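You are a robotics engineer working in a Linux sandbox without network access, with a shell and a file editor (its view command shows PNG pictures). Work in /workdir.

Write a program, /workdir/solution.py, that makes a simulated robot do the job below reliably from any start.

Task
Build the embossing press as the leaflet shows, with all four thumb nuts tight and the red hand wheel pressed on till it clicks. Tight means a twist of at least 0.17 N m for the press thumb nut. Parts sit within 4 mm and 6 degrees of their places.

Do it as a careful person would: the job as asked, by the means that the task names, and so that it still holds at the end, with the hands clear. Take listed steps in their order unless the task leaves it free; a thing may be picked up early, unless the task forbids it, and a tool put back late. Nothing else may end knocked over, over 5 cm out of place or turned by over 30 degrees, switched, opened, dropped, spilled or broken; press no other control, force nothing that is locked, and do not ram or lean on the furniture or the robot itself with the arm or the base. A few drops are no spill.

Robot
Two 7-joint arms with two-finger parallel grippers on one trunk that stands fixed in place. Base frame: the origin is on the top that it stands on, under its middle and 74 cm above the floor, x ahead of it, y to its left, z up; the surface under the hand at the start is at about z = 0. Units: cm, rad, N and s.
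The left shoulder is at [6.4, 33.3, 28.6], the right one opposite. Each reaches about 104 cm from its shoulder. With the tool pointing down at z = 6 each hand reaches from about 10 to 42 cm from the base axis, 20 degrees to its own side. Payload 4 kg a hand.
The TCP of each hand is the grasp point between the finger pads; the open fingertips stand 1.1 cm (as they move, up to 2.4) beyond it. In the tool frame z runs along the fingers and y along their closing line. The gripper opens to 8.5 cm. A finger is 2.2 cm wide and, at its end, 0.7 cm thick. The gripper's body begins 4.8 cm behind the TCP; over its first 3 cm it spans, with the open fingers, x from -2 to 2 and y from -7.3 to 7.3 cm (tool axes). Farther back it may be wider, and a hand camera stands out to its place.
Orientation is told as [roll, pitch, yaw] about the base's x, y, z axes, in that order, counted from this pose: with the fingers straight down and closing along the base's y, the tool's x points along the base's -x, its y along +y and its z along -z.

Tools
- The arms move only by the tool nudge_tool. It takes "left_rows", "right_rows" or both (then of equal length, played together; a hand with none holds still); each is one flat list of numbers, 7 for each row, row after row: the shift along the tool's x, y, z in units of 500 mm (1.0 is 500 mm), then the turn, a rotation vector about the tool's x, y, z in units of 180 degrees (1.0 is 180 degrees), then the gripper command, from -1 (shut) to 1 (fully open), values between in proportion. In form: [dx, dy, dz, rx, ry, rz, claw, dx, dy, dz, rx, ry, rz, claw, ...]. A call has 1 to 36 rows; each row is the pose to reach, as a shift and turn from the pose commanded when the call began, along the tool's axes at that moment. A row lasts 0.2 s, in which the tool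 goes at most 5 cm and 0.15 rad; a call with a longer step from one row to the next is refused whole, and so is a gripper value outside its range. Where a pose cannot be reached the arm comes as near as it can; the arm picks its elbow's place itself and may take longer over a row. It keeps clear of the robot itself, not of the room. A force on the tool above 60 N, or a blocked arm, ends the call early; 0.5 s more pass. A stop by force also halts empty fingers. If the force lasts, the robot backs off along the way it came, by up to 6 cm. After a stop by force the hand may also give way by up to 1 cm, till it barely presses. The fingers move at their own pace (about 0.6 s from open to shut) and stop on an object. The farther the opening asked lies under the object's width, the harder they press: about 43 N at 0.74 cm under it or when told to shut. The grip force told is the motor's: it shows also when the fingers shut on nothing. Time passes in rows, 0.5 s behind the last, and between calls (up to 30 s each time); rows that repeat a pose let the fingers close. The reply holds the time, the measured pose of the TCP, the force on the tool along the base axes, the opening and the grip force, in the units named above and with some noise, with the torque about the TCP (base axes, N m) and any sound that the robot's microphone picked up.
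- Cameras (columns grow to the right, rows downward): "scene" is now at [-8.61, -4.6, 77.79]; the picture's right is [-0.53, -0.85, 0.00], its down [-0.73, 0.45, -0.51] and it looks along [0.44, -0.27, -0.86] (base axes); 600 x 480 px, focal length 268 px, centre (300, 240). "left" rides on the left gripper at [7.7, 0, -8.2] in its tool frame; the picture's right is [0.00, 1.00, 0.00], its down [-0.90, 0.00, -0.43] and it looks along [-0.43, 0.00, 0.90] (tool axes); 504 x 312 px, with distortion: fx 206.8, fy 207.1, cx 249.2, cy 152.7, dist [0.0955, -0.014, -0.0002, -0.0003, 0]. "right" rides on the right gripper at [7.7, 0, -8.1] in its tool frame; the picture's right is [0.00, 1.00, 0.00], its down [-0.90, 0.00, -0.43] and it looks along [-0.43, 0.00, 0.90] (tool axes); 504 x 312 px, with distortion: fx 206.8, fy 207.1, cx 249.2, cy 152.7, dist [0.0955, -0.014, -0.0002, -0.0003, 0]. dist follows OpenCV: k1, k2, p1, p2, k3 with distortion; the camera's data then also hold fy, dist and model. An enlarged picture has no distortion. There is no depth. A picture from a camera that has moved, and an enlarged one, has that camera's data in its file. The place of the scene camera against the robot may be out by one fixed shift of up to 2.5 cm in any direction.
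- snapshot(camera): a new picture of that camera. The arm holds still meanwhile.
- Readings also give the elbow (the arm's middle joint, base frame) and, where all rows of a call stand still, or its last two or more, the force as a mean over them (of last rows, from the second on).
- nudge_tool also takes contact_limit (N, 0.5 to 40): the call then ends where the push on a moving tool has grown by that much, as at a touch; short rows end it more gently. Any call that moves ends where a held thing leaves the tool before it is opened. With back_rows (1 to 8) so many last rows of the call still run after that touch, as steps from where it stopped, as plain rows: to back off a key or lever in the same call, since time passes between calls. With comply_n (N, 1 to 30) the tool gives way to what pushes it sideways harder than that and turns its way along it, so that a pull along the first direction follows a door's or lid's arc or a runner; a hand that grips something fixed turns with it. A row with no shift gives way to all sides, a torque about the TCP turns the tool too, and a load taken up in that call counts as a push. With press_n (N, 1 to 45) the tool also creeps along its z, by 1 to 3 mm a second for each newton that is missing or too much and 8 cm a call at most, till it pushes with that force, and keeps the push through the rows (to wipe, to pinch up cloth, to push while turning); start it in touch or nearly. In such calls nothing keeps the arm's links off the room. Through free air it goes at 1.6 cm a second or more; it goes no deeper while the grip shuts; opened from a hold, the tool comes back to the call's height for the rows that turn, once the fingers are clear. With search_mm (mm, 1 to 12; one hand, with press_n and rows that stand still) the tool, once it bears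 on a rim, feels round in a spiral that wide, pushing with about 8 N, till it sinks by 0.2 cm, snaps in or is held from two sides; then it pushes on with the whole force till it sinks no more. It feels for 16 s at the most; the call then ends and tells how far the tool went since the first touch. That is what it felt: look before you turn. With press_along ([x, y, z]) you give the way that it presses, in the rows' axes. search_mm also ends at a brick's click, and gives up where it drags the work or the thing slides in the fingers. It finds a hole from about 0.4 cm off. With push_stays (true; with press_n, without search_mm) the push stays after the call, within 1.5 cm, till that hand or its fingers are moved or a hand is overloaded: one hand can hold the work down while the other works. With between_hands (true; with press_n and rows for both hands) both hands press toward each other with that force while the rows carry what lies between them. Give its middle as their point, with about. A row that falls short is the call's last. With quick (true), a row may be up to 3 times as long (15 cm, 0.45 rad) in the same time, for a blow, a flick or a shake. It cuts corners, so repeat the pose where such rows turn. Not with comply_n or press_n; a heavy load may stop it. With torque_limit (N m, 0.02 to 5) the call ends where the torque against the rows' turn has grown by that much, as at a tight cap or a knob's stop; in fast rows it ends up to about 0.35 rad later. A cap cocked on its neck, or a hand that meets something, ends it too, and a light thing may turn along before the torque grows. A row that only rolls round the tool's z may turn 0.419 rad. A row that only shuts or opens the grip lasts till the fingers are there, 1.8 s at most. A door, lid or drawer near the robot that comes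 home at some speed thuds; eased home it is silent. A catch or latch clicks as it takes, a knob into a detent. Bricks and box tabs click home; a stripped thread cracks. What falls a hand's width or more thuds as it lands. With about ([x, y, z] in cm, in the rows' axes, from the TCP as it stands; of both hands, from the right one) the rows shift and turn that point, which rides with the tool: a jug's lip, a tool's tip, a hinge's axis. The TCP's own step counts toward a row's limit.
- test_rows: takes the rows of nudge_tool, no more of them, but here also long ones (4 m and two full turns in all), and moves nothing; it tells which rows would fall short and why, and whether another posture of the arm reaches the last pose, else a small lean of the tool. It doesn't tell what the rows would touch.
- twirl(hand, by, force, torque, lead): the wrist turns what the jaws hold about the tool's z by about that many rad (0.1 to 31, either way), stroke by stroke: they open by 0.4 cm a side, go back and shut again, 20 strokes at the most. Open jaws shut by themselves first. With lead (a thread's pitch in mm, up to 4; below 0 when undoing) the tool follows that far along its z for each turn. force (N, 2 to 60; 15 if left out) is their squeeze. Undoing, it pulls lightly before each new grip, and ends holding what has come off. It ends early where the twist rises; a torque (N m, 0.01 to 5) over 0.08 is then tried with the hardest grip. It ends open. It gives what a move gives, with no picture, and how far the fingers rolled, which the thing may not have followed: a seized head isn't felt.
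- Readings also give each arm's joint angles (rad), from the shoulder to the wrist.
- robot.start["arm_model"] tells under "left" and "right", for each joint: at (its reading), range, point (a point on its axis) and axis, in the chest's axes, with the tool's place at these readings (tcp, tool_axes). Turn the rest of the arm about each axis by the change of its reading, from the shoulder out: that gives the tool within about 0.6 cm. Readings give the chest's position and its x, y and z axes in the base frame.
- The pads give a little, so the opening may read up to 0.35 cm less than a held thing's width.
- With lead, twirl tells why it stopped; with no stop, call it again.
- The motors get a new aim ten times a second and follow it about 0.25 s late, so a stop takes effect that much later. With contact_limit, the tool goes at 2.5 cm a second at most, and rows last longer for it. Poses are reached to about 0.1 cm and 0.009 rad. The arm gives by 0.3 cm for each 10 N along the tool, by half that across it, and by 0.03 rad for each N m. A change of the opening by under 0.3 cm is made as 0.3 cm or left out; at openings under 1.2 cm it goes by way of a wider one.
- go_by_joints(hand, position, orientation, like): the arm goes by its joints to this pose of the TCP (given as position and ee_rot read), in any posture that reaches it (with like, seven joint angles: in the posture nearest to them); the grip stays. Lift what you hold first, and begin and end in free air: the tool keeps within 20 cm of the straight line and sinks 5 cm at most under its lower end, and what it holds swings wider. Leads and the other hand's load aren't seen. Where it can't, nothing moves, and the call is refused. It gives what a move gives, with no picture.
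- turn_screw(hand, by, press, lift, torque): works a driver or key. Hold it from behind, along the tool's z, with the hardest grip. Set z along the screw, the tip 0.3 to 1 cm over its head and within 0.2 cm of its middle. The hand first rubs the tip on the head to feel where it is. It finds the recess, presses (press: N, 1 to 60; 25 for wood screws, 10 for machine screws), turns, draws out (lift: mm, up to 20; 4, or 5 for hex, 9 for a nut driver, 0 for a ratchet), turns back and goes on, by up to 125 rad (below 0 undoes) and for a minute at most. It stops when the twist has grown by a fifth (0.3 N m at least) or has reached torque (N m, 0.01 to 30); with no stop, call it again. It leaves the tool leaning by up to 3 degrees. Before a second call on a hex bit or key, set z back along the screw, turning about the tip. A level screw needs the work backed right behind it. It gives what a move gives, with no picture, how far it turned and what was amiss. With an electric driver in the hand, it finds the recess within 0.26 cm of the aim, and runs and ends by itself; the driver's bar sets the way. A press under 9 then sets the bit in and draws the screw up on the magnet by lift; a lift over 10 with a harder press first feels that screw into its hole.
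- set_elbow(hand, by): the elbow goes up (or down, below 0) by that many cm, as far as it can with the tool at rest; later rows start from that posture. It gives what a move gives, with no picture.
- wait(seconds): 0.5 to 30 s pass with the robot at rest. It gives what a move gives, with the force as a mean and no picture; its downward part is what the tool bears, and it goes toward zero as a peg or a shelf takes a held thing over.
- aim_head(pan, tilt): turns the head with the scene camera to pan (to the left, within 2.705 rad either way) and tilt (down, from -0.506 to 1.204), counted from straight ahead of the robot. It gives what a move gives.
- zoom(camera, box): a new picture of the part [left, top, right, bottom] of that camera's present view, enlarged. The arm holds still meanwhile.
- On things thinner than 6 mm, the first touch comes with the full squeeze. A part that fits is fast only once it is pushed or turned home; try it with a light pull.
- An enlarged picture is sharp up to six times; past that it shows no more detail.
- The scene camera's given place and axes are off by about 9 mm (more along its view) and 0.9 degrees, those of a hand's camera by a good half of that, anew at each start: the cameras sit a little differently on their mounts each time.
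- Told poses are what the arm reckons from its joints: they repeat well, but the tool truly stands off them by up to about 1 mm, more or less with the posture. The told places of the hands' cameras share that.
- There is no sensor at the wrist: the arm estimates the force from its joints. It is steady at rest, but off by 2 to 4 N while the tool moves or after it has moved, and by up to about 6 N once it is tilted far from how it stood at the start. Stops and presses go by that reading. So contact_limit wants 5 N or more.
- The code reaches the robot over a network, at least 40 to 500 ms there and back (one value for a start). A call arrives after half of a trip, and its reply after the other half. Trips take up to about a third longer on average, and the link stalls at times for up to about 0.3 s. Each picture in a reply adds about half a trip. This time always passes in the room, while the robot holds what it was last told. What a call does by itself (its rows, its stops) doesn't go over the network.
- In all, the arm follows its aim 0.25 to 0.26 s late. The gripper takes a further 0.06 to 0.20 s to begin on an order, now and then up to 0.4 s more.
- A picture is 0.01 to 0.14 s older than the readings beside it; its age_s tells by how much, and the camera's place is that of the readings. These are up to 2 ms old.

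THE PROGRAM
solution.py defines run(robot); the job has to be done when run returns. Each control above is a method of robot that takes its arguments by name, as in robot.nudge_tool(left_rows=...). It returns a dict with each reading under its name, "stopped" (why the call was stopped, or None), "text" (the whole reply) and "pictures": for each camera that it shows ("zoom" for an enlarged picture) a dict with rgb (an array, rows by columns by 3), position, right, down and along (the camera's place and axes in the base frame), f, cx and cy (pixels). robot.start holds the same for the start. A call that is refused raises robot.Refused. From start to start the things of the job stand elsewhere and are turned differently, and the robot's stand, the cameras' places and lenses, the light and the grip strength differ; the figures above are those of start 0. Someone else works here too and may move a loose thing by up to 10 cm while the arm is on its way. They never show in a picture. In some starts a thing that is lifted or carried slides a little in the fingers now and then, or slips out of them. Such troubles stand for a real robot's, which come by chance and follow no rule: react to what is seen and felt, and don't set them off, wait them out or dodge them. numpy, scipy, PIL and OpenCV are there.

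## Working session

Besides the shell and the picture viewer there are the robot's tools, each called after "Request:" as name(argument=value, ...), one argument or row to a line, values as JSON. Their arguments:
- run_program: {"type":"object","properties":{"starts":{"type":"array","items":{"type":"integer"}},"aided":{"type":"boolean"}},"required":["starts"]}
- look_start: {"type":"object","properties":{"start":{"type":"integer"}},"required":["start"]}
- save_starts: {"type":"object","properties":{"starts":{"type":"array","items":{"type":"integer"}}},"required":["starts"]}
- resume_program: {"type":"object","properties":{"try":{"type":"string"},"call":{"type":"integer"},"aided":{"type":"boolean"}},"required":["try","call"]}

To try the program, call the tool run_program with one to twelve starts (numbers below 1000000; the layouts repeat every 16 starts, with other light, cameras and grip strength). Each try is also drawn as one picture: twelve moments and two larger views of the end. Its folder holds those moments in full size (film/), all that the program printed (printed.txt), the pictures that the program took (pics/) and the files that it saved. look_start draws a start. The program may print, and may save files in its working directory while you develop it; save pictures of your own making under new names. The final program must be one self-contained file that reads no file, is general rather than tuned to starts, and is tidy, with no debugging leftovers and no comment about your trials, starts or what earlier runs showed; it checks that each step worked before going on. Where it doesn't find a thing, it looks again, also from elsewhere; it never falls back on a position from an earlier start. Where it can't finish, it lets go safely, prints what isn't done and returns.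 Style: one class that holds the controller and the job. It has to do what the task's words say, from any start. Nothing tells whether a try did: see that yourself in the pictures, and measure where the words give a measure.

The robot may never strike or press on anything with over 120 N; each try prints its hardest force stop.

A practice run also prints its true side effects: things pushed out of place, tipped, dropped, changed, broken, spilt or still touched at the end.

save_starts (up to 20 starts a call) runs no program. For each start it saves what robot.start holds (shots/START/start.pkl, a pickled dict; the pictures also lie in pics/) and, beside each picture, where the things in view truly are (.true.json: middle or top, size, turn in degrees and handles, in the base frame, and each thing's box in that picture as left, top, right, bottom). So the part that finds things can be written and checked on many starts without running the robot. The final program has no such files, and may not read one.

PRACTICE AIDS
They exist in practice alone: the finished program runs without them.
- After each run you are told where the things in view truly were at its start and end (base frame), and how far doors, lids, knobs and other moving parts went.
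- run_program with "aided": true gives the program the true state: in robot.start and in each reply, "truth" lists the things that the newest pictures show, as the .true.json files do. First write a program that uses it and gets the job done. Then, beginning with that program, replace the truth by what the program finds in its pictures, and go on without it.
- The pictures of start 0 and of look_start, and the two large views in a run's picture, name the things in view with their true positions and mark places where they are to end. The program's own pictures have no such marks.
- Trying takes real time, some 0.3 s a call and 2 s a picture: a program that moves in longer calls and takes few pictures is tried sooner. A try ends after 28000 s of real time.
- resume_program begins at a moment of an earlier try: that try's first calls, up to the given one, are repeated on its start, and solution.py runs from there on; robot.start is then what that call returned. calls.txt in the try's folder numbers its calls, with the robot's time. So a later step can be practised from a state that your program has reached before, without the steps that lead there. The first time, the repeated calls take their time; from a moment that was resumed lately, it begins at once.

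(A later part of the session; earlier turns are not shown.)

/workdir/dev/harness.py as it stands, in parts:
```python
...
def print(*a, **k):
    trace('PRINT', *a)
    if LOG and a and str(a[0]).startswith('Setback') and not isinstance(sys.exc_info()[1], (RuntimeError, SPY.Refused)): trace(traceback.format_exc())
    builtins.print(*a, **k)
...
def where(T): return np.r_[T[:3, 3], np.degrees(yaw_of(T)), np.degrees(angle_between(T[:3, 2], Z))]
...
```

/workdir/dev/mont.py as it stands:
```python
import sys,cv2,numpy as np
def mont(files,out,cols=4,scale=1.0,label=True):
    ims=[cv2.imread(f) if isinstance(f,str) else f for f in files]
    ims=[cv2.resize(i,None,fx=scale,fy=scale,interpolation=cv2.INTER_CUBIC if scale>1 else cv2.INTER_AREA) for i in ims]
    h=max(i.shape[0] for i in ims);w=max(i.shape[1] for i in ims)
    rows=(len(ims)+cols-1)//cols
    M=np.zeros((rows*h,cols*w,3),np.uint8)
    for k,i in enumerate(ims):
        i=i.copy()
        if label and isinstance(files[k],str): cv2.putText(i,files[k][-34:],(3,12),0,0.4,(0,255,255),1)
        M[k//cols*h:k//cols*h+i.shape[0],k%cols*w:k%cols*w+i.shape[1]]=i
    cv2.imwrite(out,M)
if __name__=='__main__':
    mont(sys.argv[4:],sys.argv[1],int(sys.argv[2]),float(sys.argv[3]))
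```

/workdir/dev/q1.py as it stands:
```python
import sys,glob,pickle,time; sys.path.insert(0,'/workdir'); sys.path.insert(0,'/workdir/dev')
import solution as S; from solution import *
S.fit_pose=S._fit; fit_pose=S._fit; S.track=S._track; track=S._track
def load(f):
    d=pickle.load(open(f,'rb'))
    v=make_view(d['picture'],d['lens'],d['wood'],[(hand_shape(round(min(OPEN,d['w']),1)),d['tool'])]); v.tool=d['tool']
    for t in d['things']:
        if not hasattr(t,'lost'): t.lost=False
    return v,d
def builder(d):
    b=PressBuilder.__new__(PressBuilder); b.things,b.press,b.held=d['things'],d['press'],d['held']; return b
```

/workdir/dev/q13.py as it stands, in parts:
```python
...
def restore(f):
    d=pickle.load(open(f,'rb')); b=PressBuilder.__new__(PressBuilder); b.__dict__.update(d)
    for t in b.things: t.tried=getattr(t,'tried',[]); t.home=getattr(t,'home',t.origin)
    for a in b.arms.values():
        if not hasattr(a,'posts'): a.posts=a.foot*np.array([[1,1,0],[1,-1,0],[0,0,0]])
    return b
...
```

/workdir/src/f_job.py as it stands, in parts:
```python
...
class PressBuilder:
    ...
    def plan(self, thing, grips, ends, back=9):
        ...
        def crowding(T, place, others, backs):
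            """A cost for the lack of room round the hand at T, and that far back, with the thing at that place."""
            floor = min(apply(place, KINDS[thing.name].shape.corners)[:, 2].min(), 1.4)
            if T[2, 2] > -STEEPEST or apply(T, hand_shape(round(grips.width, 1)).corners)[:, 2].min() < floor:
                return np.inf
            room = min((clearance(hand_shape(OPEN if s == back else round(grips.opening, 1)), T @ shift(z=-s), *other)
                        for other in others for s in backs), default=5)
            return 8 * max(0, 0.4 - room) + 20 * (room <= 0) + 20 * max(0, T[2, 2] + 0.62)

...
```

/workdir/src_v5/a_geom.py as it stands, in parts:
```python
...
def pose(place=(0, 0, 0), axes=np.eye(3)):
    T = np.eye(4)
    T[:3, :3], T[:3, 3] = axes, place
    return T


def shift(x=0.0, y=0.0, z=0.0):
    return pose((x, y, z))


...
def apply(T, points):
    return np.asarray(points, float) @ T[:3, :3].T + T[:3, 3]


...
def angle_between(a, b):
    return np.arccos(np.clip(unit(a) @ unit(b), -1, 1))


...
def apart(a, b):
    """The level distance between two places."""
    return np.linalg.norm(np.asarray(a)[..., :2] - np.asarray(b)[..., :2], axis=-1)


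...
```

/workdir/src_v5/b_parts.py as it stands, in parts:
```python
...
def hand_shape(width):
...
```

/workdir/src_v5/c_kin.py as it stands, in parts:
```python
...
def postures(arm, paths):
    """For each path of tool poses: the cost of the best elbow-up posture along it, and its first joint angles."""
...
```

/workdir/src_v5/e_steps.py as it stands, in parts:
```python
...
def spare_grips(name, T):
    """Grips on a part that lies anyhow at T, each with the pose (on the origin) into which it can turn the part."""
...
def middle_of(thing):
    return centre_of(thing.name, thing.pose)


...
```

```bash
cd /workdir && grep -v -E "spare|track" runs/025_start79/log.txt | cut -c1-190 | head -90
```

```text
  88    0.0 === 3 fit the frame cpu 1
  88    0.0 find frame [ 34.59 -31.69 13.61 91.31  0.29]
  94  204.8   examine frame [ 34.59 -31.69 13.61 91.31  0.29] -> [ 32.7  -31.5   3.25 -133.8  63.09] trust 1.12 ev 946
  94  204.8 found frame [ 32.7  -31.5   3.25 -133.8  63.09]
  94  204.8 set aside frame [ 32.7  -31.5   3.25 -133.8  63.09]
  97  220.4   plan frame 1.37 cost 10.54 hindrance 3.40
  97  220.4   plan frame 1.37 cost 11.65 hindrance 2.67
  97  220.4   plan frame 7.20 cost 24.05 hindrance 23.20
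  97  220.4   plan frame 7.20 cost 24.38 hindrance 23.20
  97  220.4   plan frame 7.20 cost 24.59 hindrance 23.20
  97  220.4   plan frame 2.96 cost 24.00 hindrance 23.20
  97  220.4   plan frame 2.96 cost 24.38 hindrance 23.20
  97  220.4   plan frame 2.96 cost 24.58 hindrance 23.20
  97  220.4   plan frame 2.96 cost 24.58 hindrance 23.20
 100  253.2   recheck frame trust [1.08] score 1.08 [-0.06 -0.06 0. ]
 103  260.7 PRINT Setback: the fingers met something on the way to the frame.
 104  262.4 === 3 fit the frame cpu 34
 104  262.4 find frame [ 32.77 -31.42  3.25 -133.73  63.09]
 110  276.5   examine frame [ 32.77 -31.42  3.25 -133.73  63.09] -> [ 32.69 -31.53  3.25 -133.55  63.09] trust 1.10 ev 1228
 110  276.5 found frame [ 32.69 -31.53  3.25 -133.55  63.09]
 110  276.5 set aside frame [ 32.69 -31.53  3.25 -133.55  63.09]
 113  288.9   plan frame 1.37 cost 9.78 hindrance 4.21
 113  288.9   plan frame 1.37 cost 11.61 hindrance 2.66
 113  288.9   plan frame 7.20 cost 24.71 hindrance 23.20
 113  288.9   plan frame 7.20 cost 24.41 hindrance 23.20
 113  288.9   plan frame 7.20 cost 27.39 hindrance 23.20
 113  288.9   plan frame 2.96 cost 25.10 hindrance 23.20
 113  288.9   plan frame 2.96 cost 27.37 hindrance 26.20
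 113  288.9   plan frame 2.96 cost 27.64 hindrance 26.20
 113  288.9   plan frame 7.20 cost 27.39 hindrance 23.20
 116  314.5   recheck frame trust [0.82] score 0.79 [ 0.03 -0.06 -0. ]
 119  320.2 PRINT Setback: the fingers met something on the way to the frame.
 120  321.7 # nudge_tool | right hand out of reach, approached as far as the arm can: row 4 (row 4: joint 6 at its end (1 is at the shoulder); short by 1.6 cm and 0.017 rad)
 120  321.7 === 3 fit the frame cpu 60
 120  321.7 find frame [ 32.57 -31.49  3.25 -133.73  63.09]
 126  332.0   examine frame [ 32.57 -31.49  3.25 -133.73  63.09] -> [ 32.72 -31.47  3.3 -133.55  63.09] trust 1.09 ev 1235
 126  332.0 found frame [ 32.72 -31.47  3.3 -133.55  63.09]
 126  332.0 set aside frame [ 32.72 -31.47  3.3 -133.55  63.09]
 129  344.7   plan frame 1.37 cost 9.77 hindrance 4.21
 129  344.7   plan frame 1.37 cost 11.56 hindrance 2.57
 129  344.7   plan frame 7.20 cost 28.41 hindrance 26.20
 129  344.7   plan frame 7.20 cost 27.50 hindrance 26.20
 129  344.7   plan frame 7.20 cost 30.59 hindrance 29.20
 129  344.7   plan frame 2.96 cost 27.97 hindrance 23.20
 129  344.7   plan frame 2.96 cost 29.37 hindrance 28.20
 129  344.7   plan frame 2.96 cost 29.76 hindrance 28.20
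 129  344.7   plan frame 2.96 cost 29.76 hindrance 28.20
 132  370.1   recheck frame trust [1.03] score 1.03 [0.01 0.01 0. ]
 135  377.5 PRINT Setback: the fingers met something on the way to the frame.
 136  379.2 === 3 fit the frame cpu 87
 136  379.2 find frame [ 32.71 -31.49  3.3 -133.48  63.09]
 142  390.2   examine frame [ 32.71 -31.49  3.3 -133.48  63.09] -> [ 32.71 -31.49  3.32 -133.49  63.09] trust 1.10 ev 1249
 142  390.2 found frame [ 32.71 -31.49  3.32 -133.49  63.09]
 142  390.2 set aside frame [ 32.71 -31.49  3.32 -133.49  63.09]
 145  402.4   plan frame 1.37 cost 9.79 hindrance 4.22
 145  402.4   plan frame 1.37 cost 11.42 hindrance 2.42
 145  402.4   plan frame 7.20 cost 28.18 hindrance 26.20
 145  402.4   plan frame 7.20 cost 27.59 hindrance 26.20
 145  402.4   plan frame 7.20 cost 32.04 hindrance 26.20
 145  402.4   plan frame 2.96 cost 27.47 hindrance 26.20
 145  402.4   plan frame 2.96 cost 33.05 hindrance 29.20
 145  402.4   plan frame 2.96 cost 33.64 hindrance 32.20
 145  402.4   plan frame 7.20 cost 32.04 hindrance 26.20
 148  429.9   recheck frame trust [0.97] score 0.93 [-0.01 0.01 -0. ]
 151  435.8 PRINT Setback: the fingers met something on the way to the frame.
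 152  437.7 === 3 fit the frame cpu 114
 152  437.7 find frame [ 32.75 -31.5   3.32 -133.62  63.09]
 158  447.4   examine frame [ 32.75 -31.5   3.32 -133.62  63.09] -> [ 32.74 -31.45  3.42 -133.27  63.09] trust 1.02 ev 1061
 158  447.4 found frame [ 32.74 -31.45  3.42 -133.27  63.09]
 158  447.4 set aside frame [ 32.74 -31.45  3.42 -133.27  63.09]
 161  459.2   plan frame 1.37 cost 9.72 hindrance 4.15
 161  459.2   plan frame 1.37 cost 11.02 hindrance 2.03
 161  459.2   plan frame 7.20 cost 32.86 hindrance 31.20
 161  459.2   plan frame 7.20 cost 32.42 hindrance 31.20
 161  459.2   plan frame 7.20 cost 33.59 hindrance 32.20
 161  459.2   plan frame 2.96 cost 28.01 hindrance 23.20
 161  459.2   plan frame 2.96 cost 29.95 hindrance 26.20
 161  459.2   plan frame 2.96 cost 30.64 hindrance 29.20
 161  459.2   plan frame 2.96 cost 30.64 hindrance 29.20
 164  492.6   recheck frame trust [1.06] score 1.06 [ 0.01 0.02 -0. ]
 167  499.5 PRINT Setback: the fingers met something on the way to the frame.
 168  501.0 === 3 fit the frame cpu 140
 168  501.0 find frame [ 32.73 -31.48  3.42 -133.34  63.09]
 174  514.5   examine frame [ 32.73 -31.48  3.42 -133.34  63.09] -> [ 32.73 -31.52  3.28 -133.28  63.09] trust 1.10 ev 1221
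 174  514.5 found frame [ 32.73 -31.52  3.28 -133.28  63.09]
 174  514.5 set aside frame [ 32.73 -31.52  3.28 -133.28  63.09]
 177  526.0   plan frame 1.37 cost 9.79 hindrance 4.21
 177  526.0   plan frame 1.37 cost 11.62 hindrance 2.65
 177  526.0   plan frame 7.20 cost 33.55 hindrance 31.20
 177  526.0   plan frame 7.20 cost 32.41 hindrance 31.20
```

View /workdir/runs/025_start79/film.png

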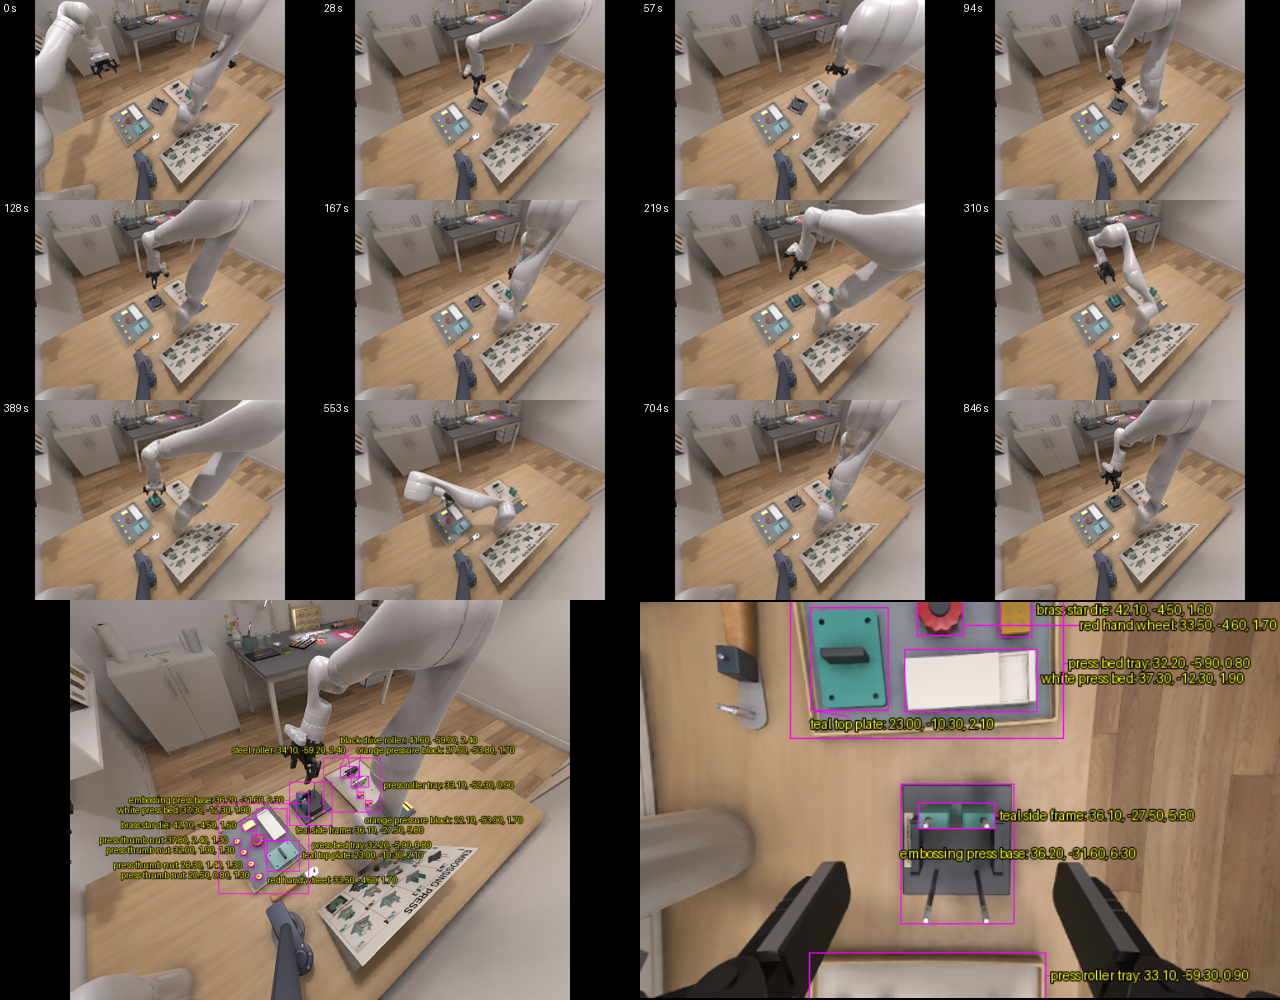

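```bash
cd /workdir && grep -v -E "track|plan frame (7.20|2.96)" runs/025_start79/log.txt | awk '$1>=177' | cut -c1-190 | head -70
```

```text
 177  526.0   spare 63.09 cost 10.17
 177  526.0   plan frame 1.37 cost 9.79 hindrance 4.21
 177  526.0   spare 54.41 cost 10.17
 177  526.0   plan frame 1.37 cost 11.62 hindrance 2.65
 177  526.0   spare 63.09 cost 10.17
 177  526.0   spare 21.47 cost 2.49
 177  526.0   spare 63.09 cost 10.17
 177  526.0   spare 21.47 cost 2.49
 177  526.0   plan frame 1.37 cost 9.79 hindrance 4.21
 180  552.7   recheck frame trust [1.09] score 1.09 [ 0.02 0.03 -0. ]
 186  563.0 take frame 1.40 (1.37) lean 55.75 radial 30.91
 186  563.0 put down [ 17.  -33.75  2.47 -133.28  63.09]
 192  579.0 find frame [ 17.05 -33.71  1.85 -133.27  62.94]
 199  598.8   examine frame [ 17.05 -33.71  1.85 -133.27  62.94] -> [ 16.07 -32.19  0.68 94.42 90. ] trust 1.10 ev 1136
 199  598.8 found frame [ 16.07 -32.19  0.69 94.42 90. ]
 199  598.8 set aside frame [ 16.07 -32.19  0.69 94.42 90. ]
 202  611.6   spare 90.00 cost 15.03
 202  611.6   spare 0.00 cost 2.35
 202  611.6   spare 90.00 cost 15.03
 202  611.6   spare 0.00 cost 2.35
 205  635.2   recheck frame trust [1.09] score 1.09 [-0.  -0.09 0. ]
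 211  646.1 take frame 7.19 (7.2) lean 30.60 radial 18.23
 211  646.1 put down [ 24.57 -61.26  0.6  90.63  0. ]
 213  650.6 carry by joints
 219  675.6 find frame [ 24.59 -61.28  0.68 90.63  0.13]
 220  677.6 # nudge_tool | right hand out of reach, approached as far as the arm can: row 3 (row 3: joint 6 at its end (1 is at the shoulder); short by 2.7 cm and 0.017 rad)
 226  689.4   examine frame [ 24.59 -61.28  0.68 90.63  0.13] -> [ 24.53 -61.27  0.55 90.49  0. ] trust 1.09 ev 982
 226  689.4 found frame [ 24.53 -61.27  0.6  90.49  0. ]
 229  706.6   recheck frame trust [0.95 0.36] score 0.94 [ 0.  -0.02 0. ]
 235  717.9 take frame 7.19 (7.2) lean 0.26 radial 33.85
 237  725.5 # nudge_tool | heard: thud / row 27: the held thing left the tool
 237  725.5 PRINT Setback: the frame slipped out of the fingers.
 238  726.6 === 3 fit the frame cpu 194
 238  726.6 find frame [ 35.89 -27.43 14.01 91.46  0.11]
 244  740.5   examine frame [ 35.89 -27.43 14.01 91.46  0.11] -> [ 35.96 -31.56  1.57 -86.55 19.82] trust 1.03 ev 556
 244  740.5 found frame [ 35.96 -31.56  1.57 -86.55 19.82]
 247  757.5   recheck frame trust [0.96] score 0.96 [-0.05 0.05 0. ]
 253  768.2 take frame 7.19 (7.2) lean 0.85 radial 30.21
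 255  771.6 # nudge_tool | row 5: the held thing left the tool
 255  771.6 PRINT Setback: the frame slipped out of the fingers.
 256  772.9 === 3 fit the frame cpu 203
 256  772.9 find frame [ 35.96 -31.3  11.4 -86.2  18.44]
 262  786.5   examine frame [ 35.96 -31.3  11.4 -86.2  18.44] -> [ 35.82 -31.59  1.6  92.23 20.33] trust 1.04 ev 588
 262  786.5 found frame [ 35.82 -31.59  1.6  92.23 20.33]
 265  799.9   recheck frame trust [0.96] score 0.96 [ 0.04 -0.04 -0. ]
 271  811.1 take frame 7.19 (7.2) lean 0.47 radial 30.08
 280  841.1 lower frame True 0 -0.04
 284  846.0 PRINT The press is built.
 284  846.0 end cpu 214 [ 36.1 -31.53  0.  -88.51  0. ]
```

```bash
cd /workdir && sed -i 's/return 8 \* max(0, 0.4 - room) + 20 \* (room <= 0)/return 8 * max(0, 0.4 - room) + 40 * (room <= 0)/' src/f_job.py && R=/workdir/runs; ./mk.sh "keep=True,no_twirl=True,more=0,resume=['$R/024_start70/state_0430.pkl','$R/024_start77/state_0434.pkl','$R/024_start79/state_0088.pkl','$R/024_start82/state_0089.pkl','$R/024_start81/state_0135.pkl','$R/024_start76/state_0098.pkl']"
```

```text
(no output)
```

Request:
resume_program(
  try="024_start76",
  call=98,
)

```text
start 76: the program ran to its end; ended at 1560 s after 416 calls; force stops 0; side effects: none; picture: runs/026_start76/film.png
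truly, at the start (base frame, cm): embossing press base middle [24.7, -39.9, 6.3], turned 32.0 degrees; teal side frame middle [19.7, -73.7, 5.0], turned 88.0 degrees; orange pressure block middle [17.6, -60.6, 1.7], turned 88.0 degrees; teal side frame middle [19.9, -68.2, 5.0], turned 88.0 degrees; orange pressure block middle [23.1, -60.8, 1.7], turned 88.0 degrees; steel roller middle [29.4, -66.5, 2.4], turned 104.0 degrees; black drive roller middle [36.9, -66.6, 2.4], turned -101.0 degrees; white press bed middle [31.1, -20.7, 1.9], turned 83.0 degrees; brass star die middle [37.5, -14.2, 1.6], turned 83.0 degrees; teal top plate middle [17.6, -15.7, 2.1], turned 83.0 degrees; press thumb nut middle [17.6, -4.3, 1.3], turned 83.0 degrees; press thumb nut middle [23.3, -5.0, 1.3], turned 83.0 degrees; press thumb nut middle [29.1, -5.8, 1.3], turned 83.0 degrees; press thumb nut middle [34.8, -6.5, 1.3], turned 83.0 degrees; red hand wheel middle [29.1, -12.4, 1.7], turned 83.0 degrees; press roller tray middle [28.4, -66.4, 0.9], turned 88.0 degrees
truly, at the end (base frame, cm): embossing press base middle [34.6, -42.1, 6.3], turned -108.0 degrees; teal side frame middle [19.7, -73.7, 5.0], turned 88.0 degrees; orange pressure block middle [17.6, -60.6, 1.7], turned 88.0 degrees; teal side frame middle [35.8, -38.2, 5.8], turned 73.0 degrees; orange pressure block middle [23.1, -60.8, 1.7], turned 88.0 degrees; steel roller middle [29.4, -66.5, 2.4], turned 136.0 degrees; black drive roller middle [36.9, -66.6, 2.4], turned -152.0 degrees; white press bed middle [31.1, -20.7, 1.9], turned 83.0 degrees; brass star die middle [37.5, -14.2, 1.6], turned 83.0 degrees; teal top plate middle [17.7, -15.7, 2.1], turned 83.0 degrees; press thumb nut middle [17.6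, -4.3, 1.3], turned 83.0 degrees; press thumb nut middle [23.3, -5.0, 1.3], turned 83.0 degrees; press thumb nut middle [29.1, -5.7, 1.3], turned 83.0 degrees; press thumb nut middle [34.8, -6.5, 1.3], turned 83.0 degrees; red hand wheel middle [29.2, -12.4, 1.7], turned 83.0 degrees; press bed tray middle [27.5, -13.4, 0.8], turned 83.0 degrees
Setback: the fingers met something on the way to the frame.
Setback: the fingers met something on the way to the frame.
Setback: the fingers met something on the way to the frame.
Setback: the fingers met something on the way to the frame.
Setback: the fingers met something on the way to the frame.
Setback: the fingers met something on the way to the frame.
Setback: the fingers met something on the way to the frame.
Setback: the fingers met something on the way to the frame.
Setback: the fingers met something on the way to the frame.
Setback: the fingers met something on the way to the frame.
Setback: the fingers met something on the way to the frame.
The press is built.
```

Request:
resume_program(
  try="024_start82",
  call=89,
)

```text
start 82: the program ran to its end; ended at 750 s after 166 calls; force stops 0; side effects: none; picture: runs/027_start82/film.png
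truly, at the start (base frame, cm): embossing press base middle [27.7, -37.7, 6.3], turned -103.0 degrees; teal side frame middle [19.3, -70.4, 5.0], turned 87.0 degrees; orange pressure block middle [17.6, -57.3, 1.7], turned 87.0 degrees; teal side frame middle [19.6, -64.9, 5.0], turned 87.0 degrees; orange pressure block middle [23.0, -57.6, 1.7], turned 87.0 degrees; steel roller middle [29.2, -63.5, 2.4], turned 102.0 degrees; black drive roller middle [36.7, -63.8, 2.4], turned -103.0 degrees; white press bed middle [33.3, -16.0, 1.9], turned 87.0 degrees; brass star die middle [39.2, -8.9, 1.6], turned 87.0 degrees; teal top plate middle [19.5, -12.1, 2.1], turned 87.0 degrees; press thumb nut middle [18.5, -0.7, 1.3], turned 87.0 degrees; press thumb nut middle [24.3, -1.0, 1.3], turned 87.0 degrees; press thumb nut middle [30.1, -1.2, 1.3], turned 87.0 degrees; press thumb nut middle [35.9, -1.5, 1.3], turned 87.0 degrees; red hand wheel middle [30.7, -7.9, 1.7], turned 87.0 degrees; press roller tray middle [28.2, -63.4, 0.9], turned 87.0 degrees
truly, at the end (base frame, cm): embossing press base middle [35.7, -38.7, 6.3], turned -101.0 degrees; teal side frame middle [36.4, -34.6, 5.8], turned 79.0 degrees; orange pressure block middle [23.0, -57.6, 1.7], turned 87.0 degrees; steel roller middle [29.2, -63.5, 2.4], turned 133.0 degrees; black drive roller middle [36.7, -63.8, 2.4], turned -144.0 degrees; white press bed middle [33.4, -16.0, 1.9], turned 87.0 degrees; brass star die middle [39.2, -8.9, 1.6], turned 87.0 degrees; teal top plate middle [19.5, -12.0, 2.1], turned 87.0 degrees; press thumb nut middle [18.5, -0.7, 1.3], turned 87.0 degrees; press thumb nut middle [24.3, -0.9, 1.3], turned 87.0 degrees; press thumb nut middle [30.1, -1.2, 1.3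], turned 87.0 degrees; press thumb nut middle [35.9, -1.5, 1.3], turned 87.0 degrees; red hand wheel middle [30.7, -7.8, 1.7], turned 87.0 degrees; press bed tray middle [29.2, -9.0, 0.8], turned 87.0 degrees; press roller tray middle [28.2, -63.4, 0.9], turned 87.0 degrees; roller handle middle [6.0, -13.9, 2.5], turned 90.0 degrees
Setback: the fingers met something on the way to the frame.
Setback: the fingers met something on the way to the frame.
Setback: the fingers met something on the way to the frame.
Setback: the fingers met something on the way to the frame.
Setback: the fingers met something on the way to the frame.
The press is built.
```

Request:
resume_program(
  try="024_start77",
  call=434,
)

```text
start 77: the program ran to its end; ended at 1383 s after 121 calls; force stops 0; side effects: none; picture: runs/028_start77/film.png
truly, at the start (base frame, cm): embossing press base middle [24.3, -38.6, 6.3], turned -90.0 degrees; teal side frame middle [19.3, -71.3, 5.0], turned 83.0 degrees; orange pressure block middle [18.5, -58.1, 1.7], turned 83.0 degrees; teal side frame middle [20.0, -65.9, 5.0], turned 83.0 degrees; orange pressure block middle [23.9, -58.8, 1.7], turned 83.0 degrees; steel roller middle [29.7, -65.0, 2.4], turned 99.0 degrees; black drive roller middle [37.2, -65.9, 2.4], turned -107.0 degrees; white press bed middle [29.8, -19.4, 1.9], turned 76.0 degrees; brass star die middle [36.9, -13.7, 1.6], turned 76.0 degrees; teal top plate middle [17.0, -12.7, 2.1], turned 76.0 degrees; press thumb nut middle [18.4, -1.4, 1.3], turned 76.0 degrees; press thumb nut middle [24.0, -2.8, 1.3], turned 76.0 degrees; press thumb nut middle [29.6, -4.3, 1.3], turned 76.0 degrees; press thumb nut middle [35.2, -5.7, 1.3], turned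 76.0 degrees; red hand wheel middle [28.9, -10.9, 1.7], turned 76.0 degrees; press bed tray middle [27.1, -11.7, 0.8], turned 76.0 degrees
truly, at the end (base frame, cm): embossing press base middle [35.1, -40.7, 6.3], turned -105.0 degrees; teal side frame middle [34.0, -44.7, 5.8], turned 75.0 degrees; orange pressure block middle [18.4, -58.1, 1.7], turned 83.0 degrees; teal side frame middle [36.1, -36.7, 5.8], turned 75.0 degrees; orange pressure block middle [36.1, -36.7, 9.0], turned -105.0 degrees; steel roller middle [35.1, -40.6, 3.3], turned -15.0 degrees; black drive roller middle [34.8, -41.7, 7.3], turned -15.0 degrees; white press bed middle [35.0, -40.6, 5.3], turned -105.0 degrees; brass star die middle [30.1, -39.3, 5.5], turned 75.0 degrees; teal top plate middle [17.0, -12.7, 2.1], turned 76.0 degrees; press thumb nut middle [18.4, -1.4, 1.3], turned 76.0 degrees; press thumb nut middle [24.0, -2.8, 1.3], turned 76.0 degrees; press thumb nut middle [29.6, -4.3, 1.3], turned 76.0 degrees; press thumb nut middle [35.2, -5.7, 1.3], turned 76.0 degrees; red hand wheel middle [28.9, -10.9, 1.7], turned 76.0 degrees; press bed tray middle [27.1, -11.7, 0.8], turned 76.0 degrees
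Setback: the block is not where it was.
Setback: the block is not where it was.
The press is built.
```

Request:
resume_program(
  try="024_start70",
  call=430,
)

```text
start 70: the program ran to its end; ended at 2870 s after 646 calls; force stops 0; side effects: none; picture: runs/029_start70/film.png
truly, at the start (base frame, cm): embossing press base middle [27.0, -36.4, 6.3], turned -101.0 degrees; teal side frame middle [22.6, -73.3, 5.0], turned 93.0 degrees; orange pressure block middle [19.5, -60.5, 1.7], turned 93.0 degrees; teal side frame middle [22.4, -67.8, 5.0], turned 93.0 degrees; orange pressure block middle [25.0, -60.2, 1.7], turned 93.0 degrees; steel roller middle [31.8, -65.4, 2.4], turned 108.0 degrees; black drive roller middle [39.3, -65.0, 2.4], turned -97.0 degrees; white press bed middle [33.5, -19.2, 1.9], turned 96.0 degrees; brass star die middle [38.2, -11.4, 1.6], turned 96.0 degrees; teal top plate middle [19.2, -17.3, 2.1], turned 96.0 degrees; press thumb nut middle [16.6, -6.2, 1.3], turned 96.0 degrees; press thumb nut middle [22.4, -5.7, 1.3], turned 96.0 degrees; press thumb nut middle [28.1, -5.1, 1.3], turned 96.0 degrees; press thumb nut middle [33.9, -4.5, 1.3], turned 96.0 degrees; red hand wheel middle [29.7, -11.6, 1.7], turned 96.0 degrees; iron type holder middle [6.0, -64.0, 1.1], turned 90.0 degrees
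truly, at the end (base frame, cm): embossing press base middle [35.1, -40.3, 6.3], turned -102.0 degrees; teal side frame middle [34.1, -44.3, 5.8], turned 78.0 degrees; orange pressure block middle [19.5, -60.5, 1.7], turned 93.0 degrees; teal side frame middle [35.9, -36.2, 5.8], turned 78.0 degrees; orange pressure block middle [35.9, -36.5, 9.5], turned 78.0 degrees; steel roller middle [35.1, -40.3, 3.3], turned 168.0 degrees; black drive roller middle [34.8, -41.4, 7.3], turned -12.0 degrees; white press bed middle [35.1, -40.3, 5.3], turned -103.0 degrees; brass star die middle [30.1, -39.1, 5.5], turned 78.0 degrees; teal top plate middle [19.2, -17.3, 2.1], turned 96.0 degrees; press thumb nut middle [16.6, -6.2, 1.3], turned 96.0 degrees; press thumb nut middle [22.4, -5.7, 1.3], turned 96.0 degrees; press thumb nut middle [28.1, -5.1, 1.3], turned 96.0 degrees; press thumb nut middle [33.9, -4.5, 1.3], turned 96.0 degrees; red hand wheel middle [29.7, -11.6, 1.7], turned 96.0 degrees; press bed tray middle [28.3, -12.9, 0.8], turned 96.0 degrees
Setback: the fingers met something on the way to the block.
Setback: the block is not where it was.
Setback: the fingers met something on the way to the block.
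Setback: the block is not where it was.
Setback: the block is not where it was.
Setback: the block is not where it was.
Setback: the block is not where it was.
Setback: the fingers met something on the way to the block.
Setback: the fingers met something on the way to the block.
Setback: the block is not where it was.
Setback: the fingers met something on the way to the block.
Setback: the block is not where it was.
Not done: fit the block.
```

```bash
cd /workdir && grep -v -E "track|spare|===|find " runs/026_start76/log.txt | cut -c1-150 | head -34; echo; grep -v -E "track|spare|===|find |plan" runs/026_start76/log.txt | tail -32 | cut -c1-150; ls runs/026_start76 | grep fit | head -12
```

```text
 104  230.7   examine frame [ 30.42 -48.2  13.53 77.24  0.06] -> [ 24.52 -50.62 17.19 -91.43 144.89] trust 0.21 ev -343
 114  257.4   examine frame [ 24.49 -53.17  1.08 175.69 90. ] -> [ 24.59 -53.12  1.92 -91.49 90.06] trust 1.07 ev 1219
 114  257.4 found frame [ 24.59 -53.12  1.86 -91.49 90.06]
 114  257.4 set aside frame [ 24.59 -53.12  1.86 -91.49 90.06]
 118  270.6   plan frame 7.20 cost inf hindrance inf
 118  270.6   plan frame 2.96 cost inf hindrance inf
 121  291.0   recheck frame trust [1.05] score 1.05 [-0.  -0.01 -0. ]
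 127  302.1 take frame 7.20 (7.2) lean 34.11 radial 24.47
 127  302.1 put down [ 24.46 -53.24  2.46 -91.49 90.06]
 140  334.8   examine frame [ 24.43 -53.26  1.98 -91.38 90.06] -> [ 24.47 -53.16  1.88 -91.86 90.06] trust 1.06 ev 1164
 140  334.8 found frame [ 24.47 -53.16  1.86 -91.86 90.06]
 140  334.8 set aside frame [ 24.47 -53.16  1.86 -91.86 90.06]
 144  349.9   plan frame 7.20 cost inf hindrance inf
 144  349.9   plan frame 2.96 cost inf hindrance inf
 147  372.7   recheck frame trust [1.07] score 1.07 [ 0.03 0.08 -0. ]
 153  383.7 take frame 7.20 (7.2) lean 34.16 radial 24.42
 153  383.7 put down [ 27.96 -31.27  2.46 -91.86 90.06]
 166  416.1   examine frame [ 28.  -31.25  1.89 -91.86 90.07] -> [ 28.01 -31.11  0.75 34.11 90. ] trust 1.07 ev 1088
 166  416.1 found frame [ 28.01 -31.11  0.69 34.11 90. ]
 166  416.1 set aside frame [ 28.01 -31.11  0.69 34.11 90. ]
 170  428.6   plan frame 7.20 cost inf hindrance inf
 170  428.6   plan frame 2.96 cost inf hindrance inf
 173  443.9   recheck frame trust [1.1] score 1.10 [ 0.  -0.03 0. ]
 176  451.8 PRINT Setback: the fingers met something on the way to the frame.
 184  474.7   examine frame [ 27.97 -31.07  0.69 177.39 90. ] -> [ 28.01 -31.11  0.76 -55.34 90. ] trust 1.10 ev 1229
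 184  474.7 found frame [ 28.01 -31.11  0.69 -55.34 90. ]
 184  474.7 set aside frame [ 28.01 -31.11  0.69 -55.34 90. ]
 188  489.6   plan frame 7.20 cost inf hindrance inf
 188  489.6   plan frame 2.96 cost inf hindrance inf
 191  505.7   recheck frame trust [1.11] score 1.11 [ 0.  -0.01 0. ]
 197  517.0 take frame 7.20 (7.2) lean 14.27 radial 21.28
 197  517.0 put down [ 28.46 -31.22  1.29 -55.34 90. ]
 211  554.9   examine frame [ 28.45 -31.27  0.79 61.52 90.06] -> [ 28.5 -31.34  0.69 -52.5  90. ] trust 1.11 ev 1232
 211  554.9 found frame [ 28.5 -31.34  0.69 -52.5  90. ]

 401 1179.5 put down [ 28.  -36.63  2.12 -179.45  90.02]
 414 1211.9   examine frame [ 28.03 -36.62  2.78 179.56 89.76] -> [ 27.04 -37.05  1.78 -17.34 92.41] trust 1.08 ev 1212
 414 1211.9 found frame [ 27.04 -37.05  1.72 -17.34 92.41]
 414 1211.9 set aside frame [ 27.04 -37.05  1.72 -17.34 92.41]
 420 1248.4   recheck frame trust [1.08] score 1.08 [ 0.01 -0.02 0. ]
 423 1256.4 PRINT Setback: the fingers met something on the way to the frame.
 430 1275.0   examine frame [ 27.05 -37.13  1.72 -17.35 92.41] -> [ 28.17 -37.57  2.02 -18.23 94.41] trust 1.09 ev 1364
 430 1275.0 found frame [ 28.17 -37.57  1.96 -18.23 94.41]
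 430 1275.0 set aside frame [ 28.17 -37.57  1.96 -18.23 94.41]
 437 1313.8   recheck frame trust [1.03] score 1.03 [ 0.01 -0.05 0. ]
 440 1321.7 PRINT Setback: the fingers met something on the way to the frame.
 447 1340.5   examine frame [ 28.22 -37.64  1.96 -18.24 94.41] -> [ 28.14 -37.57  2.04 -18.46 94.41] trust 1.10 ev 1374
 447 1340.5 found frame [ 28.14 -37.57  1.96 -18.46 94.41]
 447 1340.5 set aside frame [ 28.14 -37.57  1.96 -18.46 94.41]
 454 1377.8   recheck frame trust [1.08] score 1.07 [ 0.01 -0.03 0. ]
 457 1385.5 PRINT Setback: the fingers met something on the way to the frame.
 464 1403.8   examine frame [ 28.18 -37.62  1.96 -18.53 94.41] -> [ 28.2 -37.59  2.04 -17.8  94.41] trust 1.10 ev 1368
 464 1403.8 found frame [ 28.2 -37.59  1.96 -17.8  94.41]
 464 1403.8 set aside frame [ 28.2 -37.59  1.96 -17.8  94.41]
 471 1441.2   recheck frame trust [1.04] score 1.04 [ 0.01 -0.02 0. ]
 477 1451.8 take frame 3.05 (2.96) lean 47.65 radial 19.38
 477 1451.8 put down [ 19.79 -68.15  0.6  88.62  0. ]
 479 1456.4 carry by joints
 486 1481.1 # nudge_tool | right hand out of reach, approached as far as the arm can: row 2 (row 2: joint 6 at its end (1 is at the shoulder); short b
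 492 1491.5   examine frame [ 19.86 -67.94  1.76 88.83  0.38] -> [ 20.05 -68.94  1.26 99.89 11.46] trust 1.06 ev 895
 492 1491.5 found frame [ 20.05 -68.94  1.31 99.89 11.46]
 495 1508.3   recheck frame trust [1.02] score 1.02 [ 0.01 -0.04 -0. ]
 501 1519.7 take frame 7.20 (7.2) lean 11.69 radial 38.27
 510 1555.7 # nudge_tool | the right : [0.03, 0.04, -0.01] / row 12: SANK
 510 1555.7 lower frame True 1 3.91 -0.03
 514 1560.3 PRINT The press is built.
 514 1560.3 end cpu 337 [ 34.42 -42.19  0.  -107.76  0. ]
fit_0101.jpg
fit_0104.jpg
fit_0107.jpg
fit_0110.jpg
fit_0114.jpg
fit_0118.jpg
fit_0121.jpg
fit_0137.jpg
fit_0140.jpg
fit_0144.jpg
fit_0147.jpg
fit_0163.jpg
```

```bash
cd /workdir && grep -E "take|put down|PRINT|found" runs/026_start76/log.txt | awk '$1>=197 && $1<=414' | cut -c1-110; ls runs/026_start76 | grep fit | sed -n 13,22p | xargs; cd runs/026_start76; python3 /workdir/dev/mont.py /workdir/dev/m.png 3 0.56 fit_0118.jpg fit_0121.jpg fit_0166.jpg fit_0170.jpg fit_0173.jpg fit_0420.jpg
```

```text
 197  517.0 take frame 7.20 (7.2) lean 14.27 radial 21.28
 197  517.0 put down [ 28.46 -31.22  1.29 -55.34 90. ]
 211  554.9 found frame [ 28.5 -31.34  0.69 -52.5  90. ]
 224  597.3 take frame 7.20 (7.2) lean 28.48 radial 18.86
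 224  597.3 put down [ 29.46 -31.21  1.29 -52.5  90. ]
 238  635.2 found frame [ 29.48 -31.2  0.69 -81.55 90. ]
 248  672.0 PRINT Setback: the fingers met something on the way to the frame.
 256  695.4 found frame [ 29.46 -31.22  0.69 -120.02  90. ]
 266  737.9 PRINT Setback: the fingers met something on the way to the frame.
 274  755.1 found frame [ 29.43 -31.23  0.69 69.95 90. ]
 284  799.2 PRINT Setback: the fingers met something on the way to the frame.
 292  816.4 found frame [ 29.43 -31.25  0.69 91.19 90. ]
 302  860.8 PRINT Setback: the fingers met something on the way to the frame.
 310  878.5 found frame [ 29.4 -31.25  0.69 91.75 90. ]
 320  917.4 PRINT Setback: the fingers met something on the way to the frame.
 328  940.8 found frame [ 29.37 -31.27  0.69 173.01 90. ]
 341  982.4 take frame 7.20 (7.2) lean 28.59 radial 16.59
 341  982.4 put down [ 31.96 -31.17  1.29 173.01 90. ]
 354 1017.1 found frame [ 32.09 -31.   1.52 -89.53 90.02]
 364 1054.6 PRINT Setback: the fingers met something on the way to the frame.
 371 1075.2 found frame [ 32.1 -31.02  1.52 -89.48 90.02]
 381 1115.1 PRINT Setback: the fingers met something on the way to the frame.
 388 1136.2 found frame [ 32.08 -31.02  1.52 -89.45 90.02]
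 401 1179.5 take frame 7.20 (7.2) lean 19.75 radial 18.97
 401 1179.5 put down [ 28.  -36.63  2.12 -179.45  90.02]
 414 1211.9 found frame [ 27.04 -37.05  1.72 -17.34 92.41]
fit_0166.jpg fit_0170.jpg fit_0173.jpg fit_0180.jpg fit_0184.jpg fit_0188.jpg fit_0191.jpg fit_0207.jpg fit_0211.jpg fit_0215.jpg
```

View /workdir/dev/m.png

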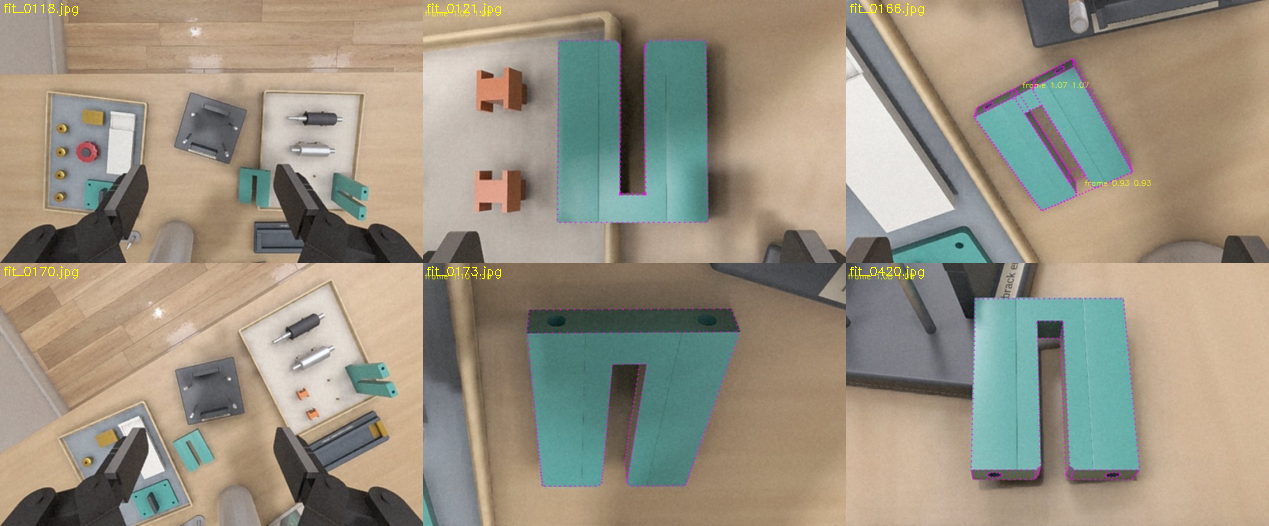

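```bash
cd /workdir && cat > dev/q16.py <<'EOF'
from q13 import *
run='026_start76'
b=restore(f'/workdir/runs/{run}/state_0098.pkl')
for n in (118,170):
    v,d=load(f'/workdir/runs/{run}/view_{n:04d}.pkl')
    b.things=d['things']; b.press=d['press']
    t=[t for t in b.things if t.name=='frame' and t.pose[2,2]<0.5][0]
    print(n, where(t.pose), 'z axis', t.pose[:3,2], 'foot', b.foot, 'radial', apart(middle_of(t), b.foot))
    for grips,turned in spare_grips('frame',t.pose):
        if turned[2,2]<0.9: continue
        picks=[t.pose@G for G in grips.poses]
        c,q=postures(b.arm,[[T@shift(z=-9),T,shift(z=4)@T] for T in picks])
        c2,q=postures(b.arm,[[T] for T in picks])
        for T,G,ci,cj,qi in zip(picks,grips.poses,c,c2,q):
            low=apply(T,hand_shape(round(grips.width,1)).corners)[:,2].min()
            low2=apply(turned@G,hand_shape(round(grips.width,1)).corners)[:,2].min()
            print('  ',grips.width,'tcp',G[:3,3],'lean',round(np.degrees(angle_between(T[:3,2],-Z))),'cost',round(ci,1),round(cj,1),'q6',round(qi[5],2),'low',round(low,2),round(low2,2))
print(b.arm.limits)
EOF
cd dev && python3 q16.py | awk 'NR<=20 || /axis/ || NR>70' | head -50
```

```text
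118 [ 24.59 -53.12   1.86 -91.49  90.06] z axis [-1.    0.03 -0.  ] foot [  5.97 -32.99   0.  ] radial 24.78977629652991
   7.2 tcp [-1.78  0.    2.35] lean 36 cost inf inf q6 1.94 low 0.31 0.34
   7.2 tcp [-1.78  0.    2.35] lean 36 cost inf inf q6 1.95 low 0.31 -1.01
   7.2 tcp [-1.76 -0.    2.48] lean 48 cost inf inf q6 1.21 low 0.31 0.34
   7.2 tcp [-1.76 -0.    2.48] lean 48 cost inf inf q6 1.21 low 0.31 0.34
   7.2 tcp [-1.63  0.    2.5 ] lean 61 cost inf inf q6 0.94 low -1.03 0.34
   7.2 tcp [-1.63  0.    2.5 ] lean 61 cost inf inf q6 0.94 low 0.31 0.34
   7.2 tcp [-1.78 -0.    4.93] lean 36 cost inf inf q6 1.98 low 0.31 2.77
   7.2 tcp [-1.78 -0.    4.93] lean 36 cost inf inf q6 1.98 low 0.31 1.42
   7.2 tcp [-1.76 -0.    5.07] lean 48 cost inf inf q6 1.0 low 0.31 2.77
   7.2 tcp [-1.76 -0.    5.07] lean 48 cost inf inf q6 1.0 low 0.31 2.77
   7.2 tcp [-1.63 -0.    5.08] lean 61 cost inf inf q6 0.85 low -1.03 2.77
   7.2 tcp [-1.63 -0.    5.08] lean 61 cost inf inf q6 0.85 low 0.31 2.77
   7.2 tcp [-1.79 -0.    8.13] lean 36 cost inf inf q6 1.36 low 0.31 5.78
   7.2 tcp [-1.79 -0.    8.13] lean 36 cost inf inf q6 1.36 low 0.31 4.44
   7.2 tcp [-1.77 -0.    8.27] lean 48 cost inf inf q6 0.8 low 0.31 5.78
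   7.2 tcp [-1.77 -0.    8.27] lean 48 cost inf inf q6 0.8 low 0.31 5.78
   7.2 tcp [-1.63  0.    8.28] lean 61 cost inf inf q6 0.79 low -1.04 5.78
   7.2 tcp [-1.63  0.    8.28] lean 61 cost inf inf q6 0.79 low 0.31 5.78
   2.96 tcp [-2.5  -2.1   8.56] lean 36 cost inf inf q6 1.64 low 0.31 5.78
170 [ 28.01 -31.11   0.69  34.11  90.  ] z axis [-1.    0.03 -0.  ] foot [  5.97 -32.99   0.  ] radial 18.147570185134995
```

```bash
cd /workdir && grep -E "examine|take|put down|PRINT|found|recheck" runs/029_start70/log.txt | cut -c1-130 | head -36; ls runs/029_start70 | grep fit | head -14 | xargs
```

```text
 436  965.9   examine block [ 36.01 -36.31 13.78 77.97  0.08] -> [ 37.26 -36.9  10.07 -71.34 104.02] trust 0.56 ev 8
 445  995.5   examine block [ 36.26 -35.49  6.48 -99.13 74. ] -> [ 36.14 -35.67  8.84 -102.12  52.75] trust 0.75 ev 249
 451 1020.7   examine block [ 37.2 -37.17  6.8 -44.45 90. ] -> [ 36.12 -35.65  8.82 77.16 52.77] trust 0.77 ev 280
 451 1020.7 found block [ 36.12 -35.65  8.82 77.16 52.77]
 457 1047.6   recheck block trust [0.69] score 0.69 [ 0.01 -0.01 -0. ]
 460 1054.6 PRINT Setback: the fingers met something on the way to the block.
 467 1069.5   examine block [ 36.13 -35.64  8.82 76.94 52.77] -> [ 36.11 -35.61  8.9  77.08 52.77] trust 0.77 ev 280
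 467 1069.5 found block [ 36.11 -35.61  8.9  77.08 52.77]
 473 1102.7   recheck block trust [0.61] score 0.61 [0. 0. 0.]
 473 1102.7 PRINT Setback: the block is not where it was.
 480 1113.7   examine block [ 36.11 -35.61  8.9  77.08 52.77] -> [ 36.15 -35.62  8.98 -101.52  54.63] trust 0.79 ev 293
 480 1113.7 found block [ 36.15 -35.62  8.98 -101.52  54.63]
 486 1149.6   recheck block trust [0.7] score 0.70 [-0.03 0.03 0.01]
 489 1156.4 PRINT Setback: the fingers met something on the way to the block.
 496 1164.7   examine block [ 36.19 -35.57  8.98 -100.77  54.63] -> [ 36.15 -35.65  8.89 -100.25  52.78] trust 0.82 ev 338
 496 1164.7 found block [ 36.15 -35.65  8.89 -100.25  52.78]
 502 1186.6   recheck block trust [0.67] score 0.62 [0. 0. 0.]
 502 1186.6 PRINT Setback: the block is not where it was.
 509 1197.2   examine block [ 36.15 -35.65  8.89 -100.25  52.78] -> [ 36.18 -35.71  8.84 81.16 52.4 ] trust 0.77 ev 273
 509 1197.2 found block [ 36.18 -35.71  8.84 81.16 52.4 ]
 515 1230.2   recheck block trust [0.61] score 0.61 [0. 0. 0.]
 515 1230.2 PRINT Setback: the block is not where it was.
 522 1241.8   examine block [ 36.18 -35.71  8.84 81.16 52.4 ] -> [ 36.14 -35.62  8.98 78.43 54.52] trust 0.80 ev 312
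 531 1277.0   examine block [ 35.45 -38.1  11.68 74.94 74. ] -> [ 36.06 -35.65  8.89 -104.04  53.56] trust 0.85 ev 357
 531 1277.0 found block [ 36.06 -35.65  8.89 -104.04  53.56]
 537 1308.4   recheck block trust [0.61] score 0.61 [0. 0. 0.]
 537 1308.4 PRINT Setback: the block is not where it was.
 544 1324.2   examine block [ 36.06 -35.65  8.89 -104.04  53.56] -> [ 36.16 -35.65  8.89 -104.2  53.56] trust 0.77 ev 276
 553 1351.4   examine block [ 36.36 -35.47  6.48 -108.84  74. ] -> [ 36.18 -35.47  9.05 78.79 57.44] trust 0.82 ev 326
 562 1391.9   examine block [ 33.61 -35.12  0.97 170.22 66. ] -> [ 33.75 -35.56  1.4 -120.43  90. ] trust 0.00 ev 0
 568 1406.3   examine block [ 35.42 -34.97  1.08 157.83 74. ] -> [ 35.83 -34.9  12.88 71.2  40.7 ] trust 0.64 ev 62
 578 1435.0   examine block [ 36.45 -34.27 11.68 -99.39 74. ] -> [ 36.19 -35.62  10.43 -106.12  79.34] trust 0.65 ev 123
 585 1466.8   examine block [ 35.64 -38.17  1.08 -98.6  74. ] -> [ 38.13 -39.02  2.4 -16.56 21.24] trust 0.82 ev 4
 613 1534.6 found block [ 36.18 -35.47  9.05 78.79 57.44]
 619 1547.6   recheck block trust [0.67] score 0.67 [0. 0. 0.]
 619 1547.6 PRINT Setback: the block is not where it was.
fit_0433.jpg fit_0436.jpg fit_0439.jpg fit_0442.jpg fit_0445.jpg fit_0448.jpg fit_0451.jpg fit_0454.jpg fit_0457.jpg fit_0464.jpg fit_0467.jpg fit_0470.jpg fit_0473.jpg fit_0477.jpg
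```

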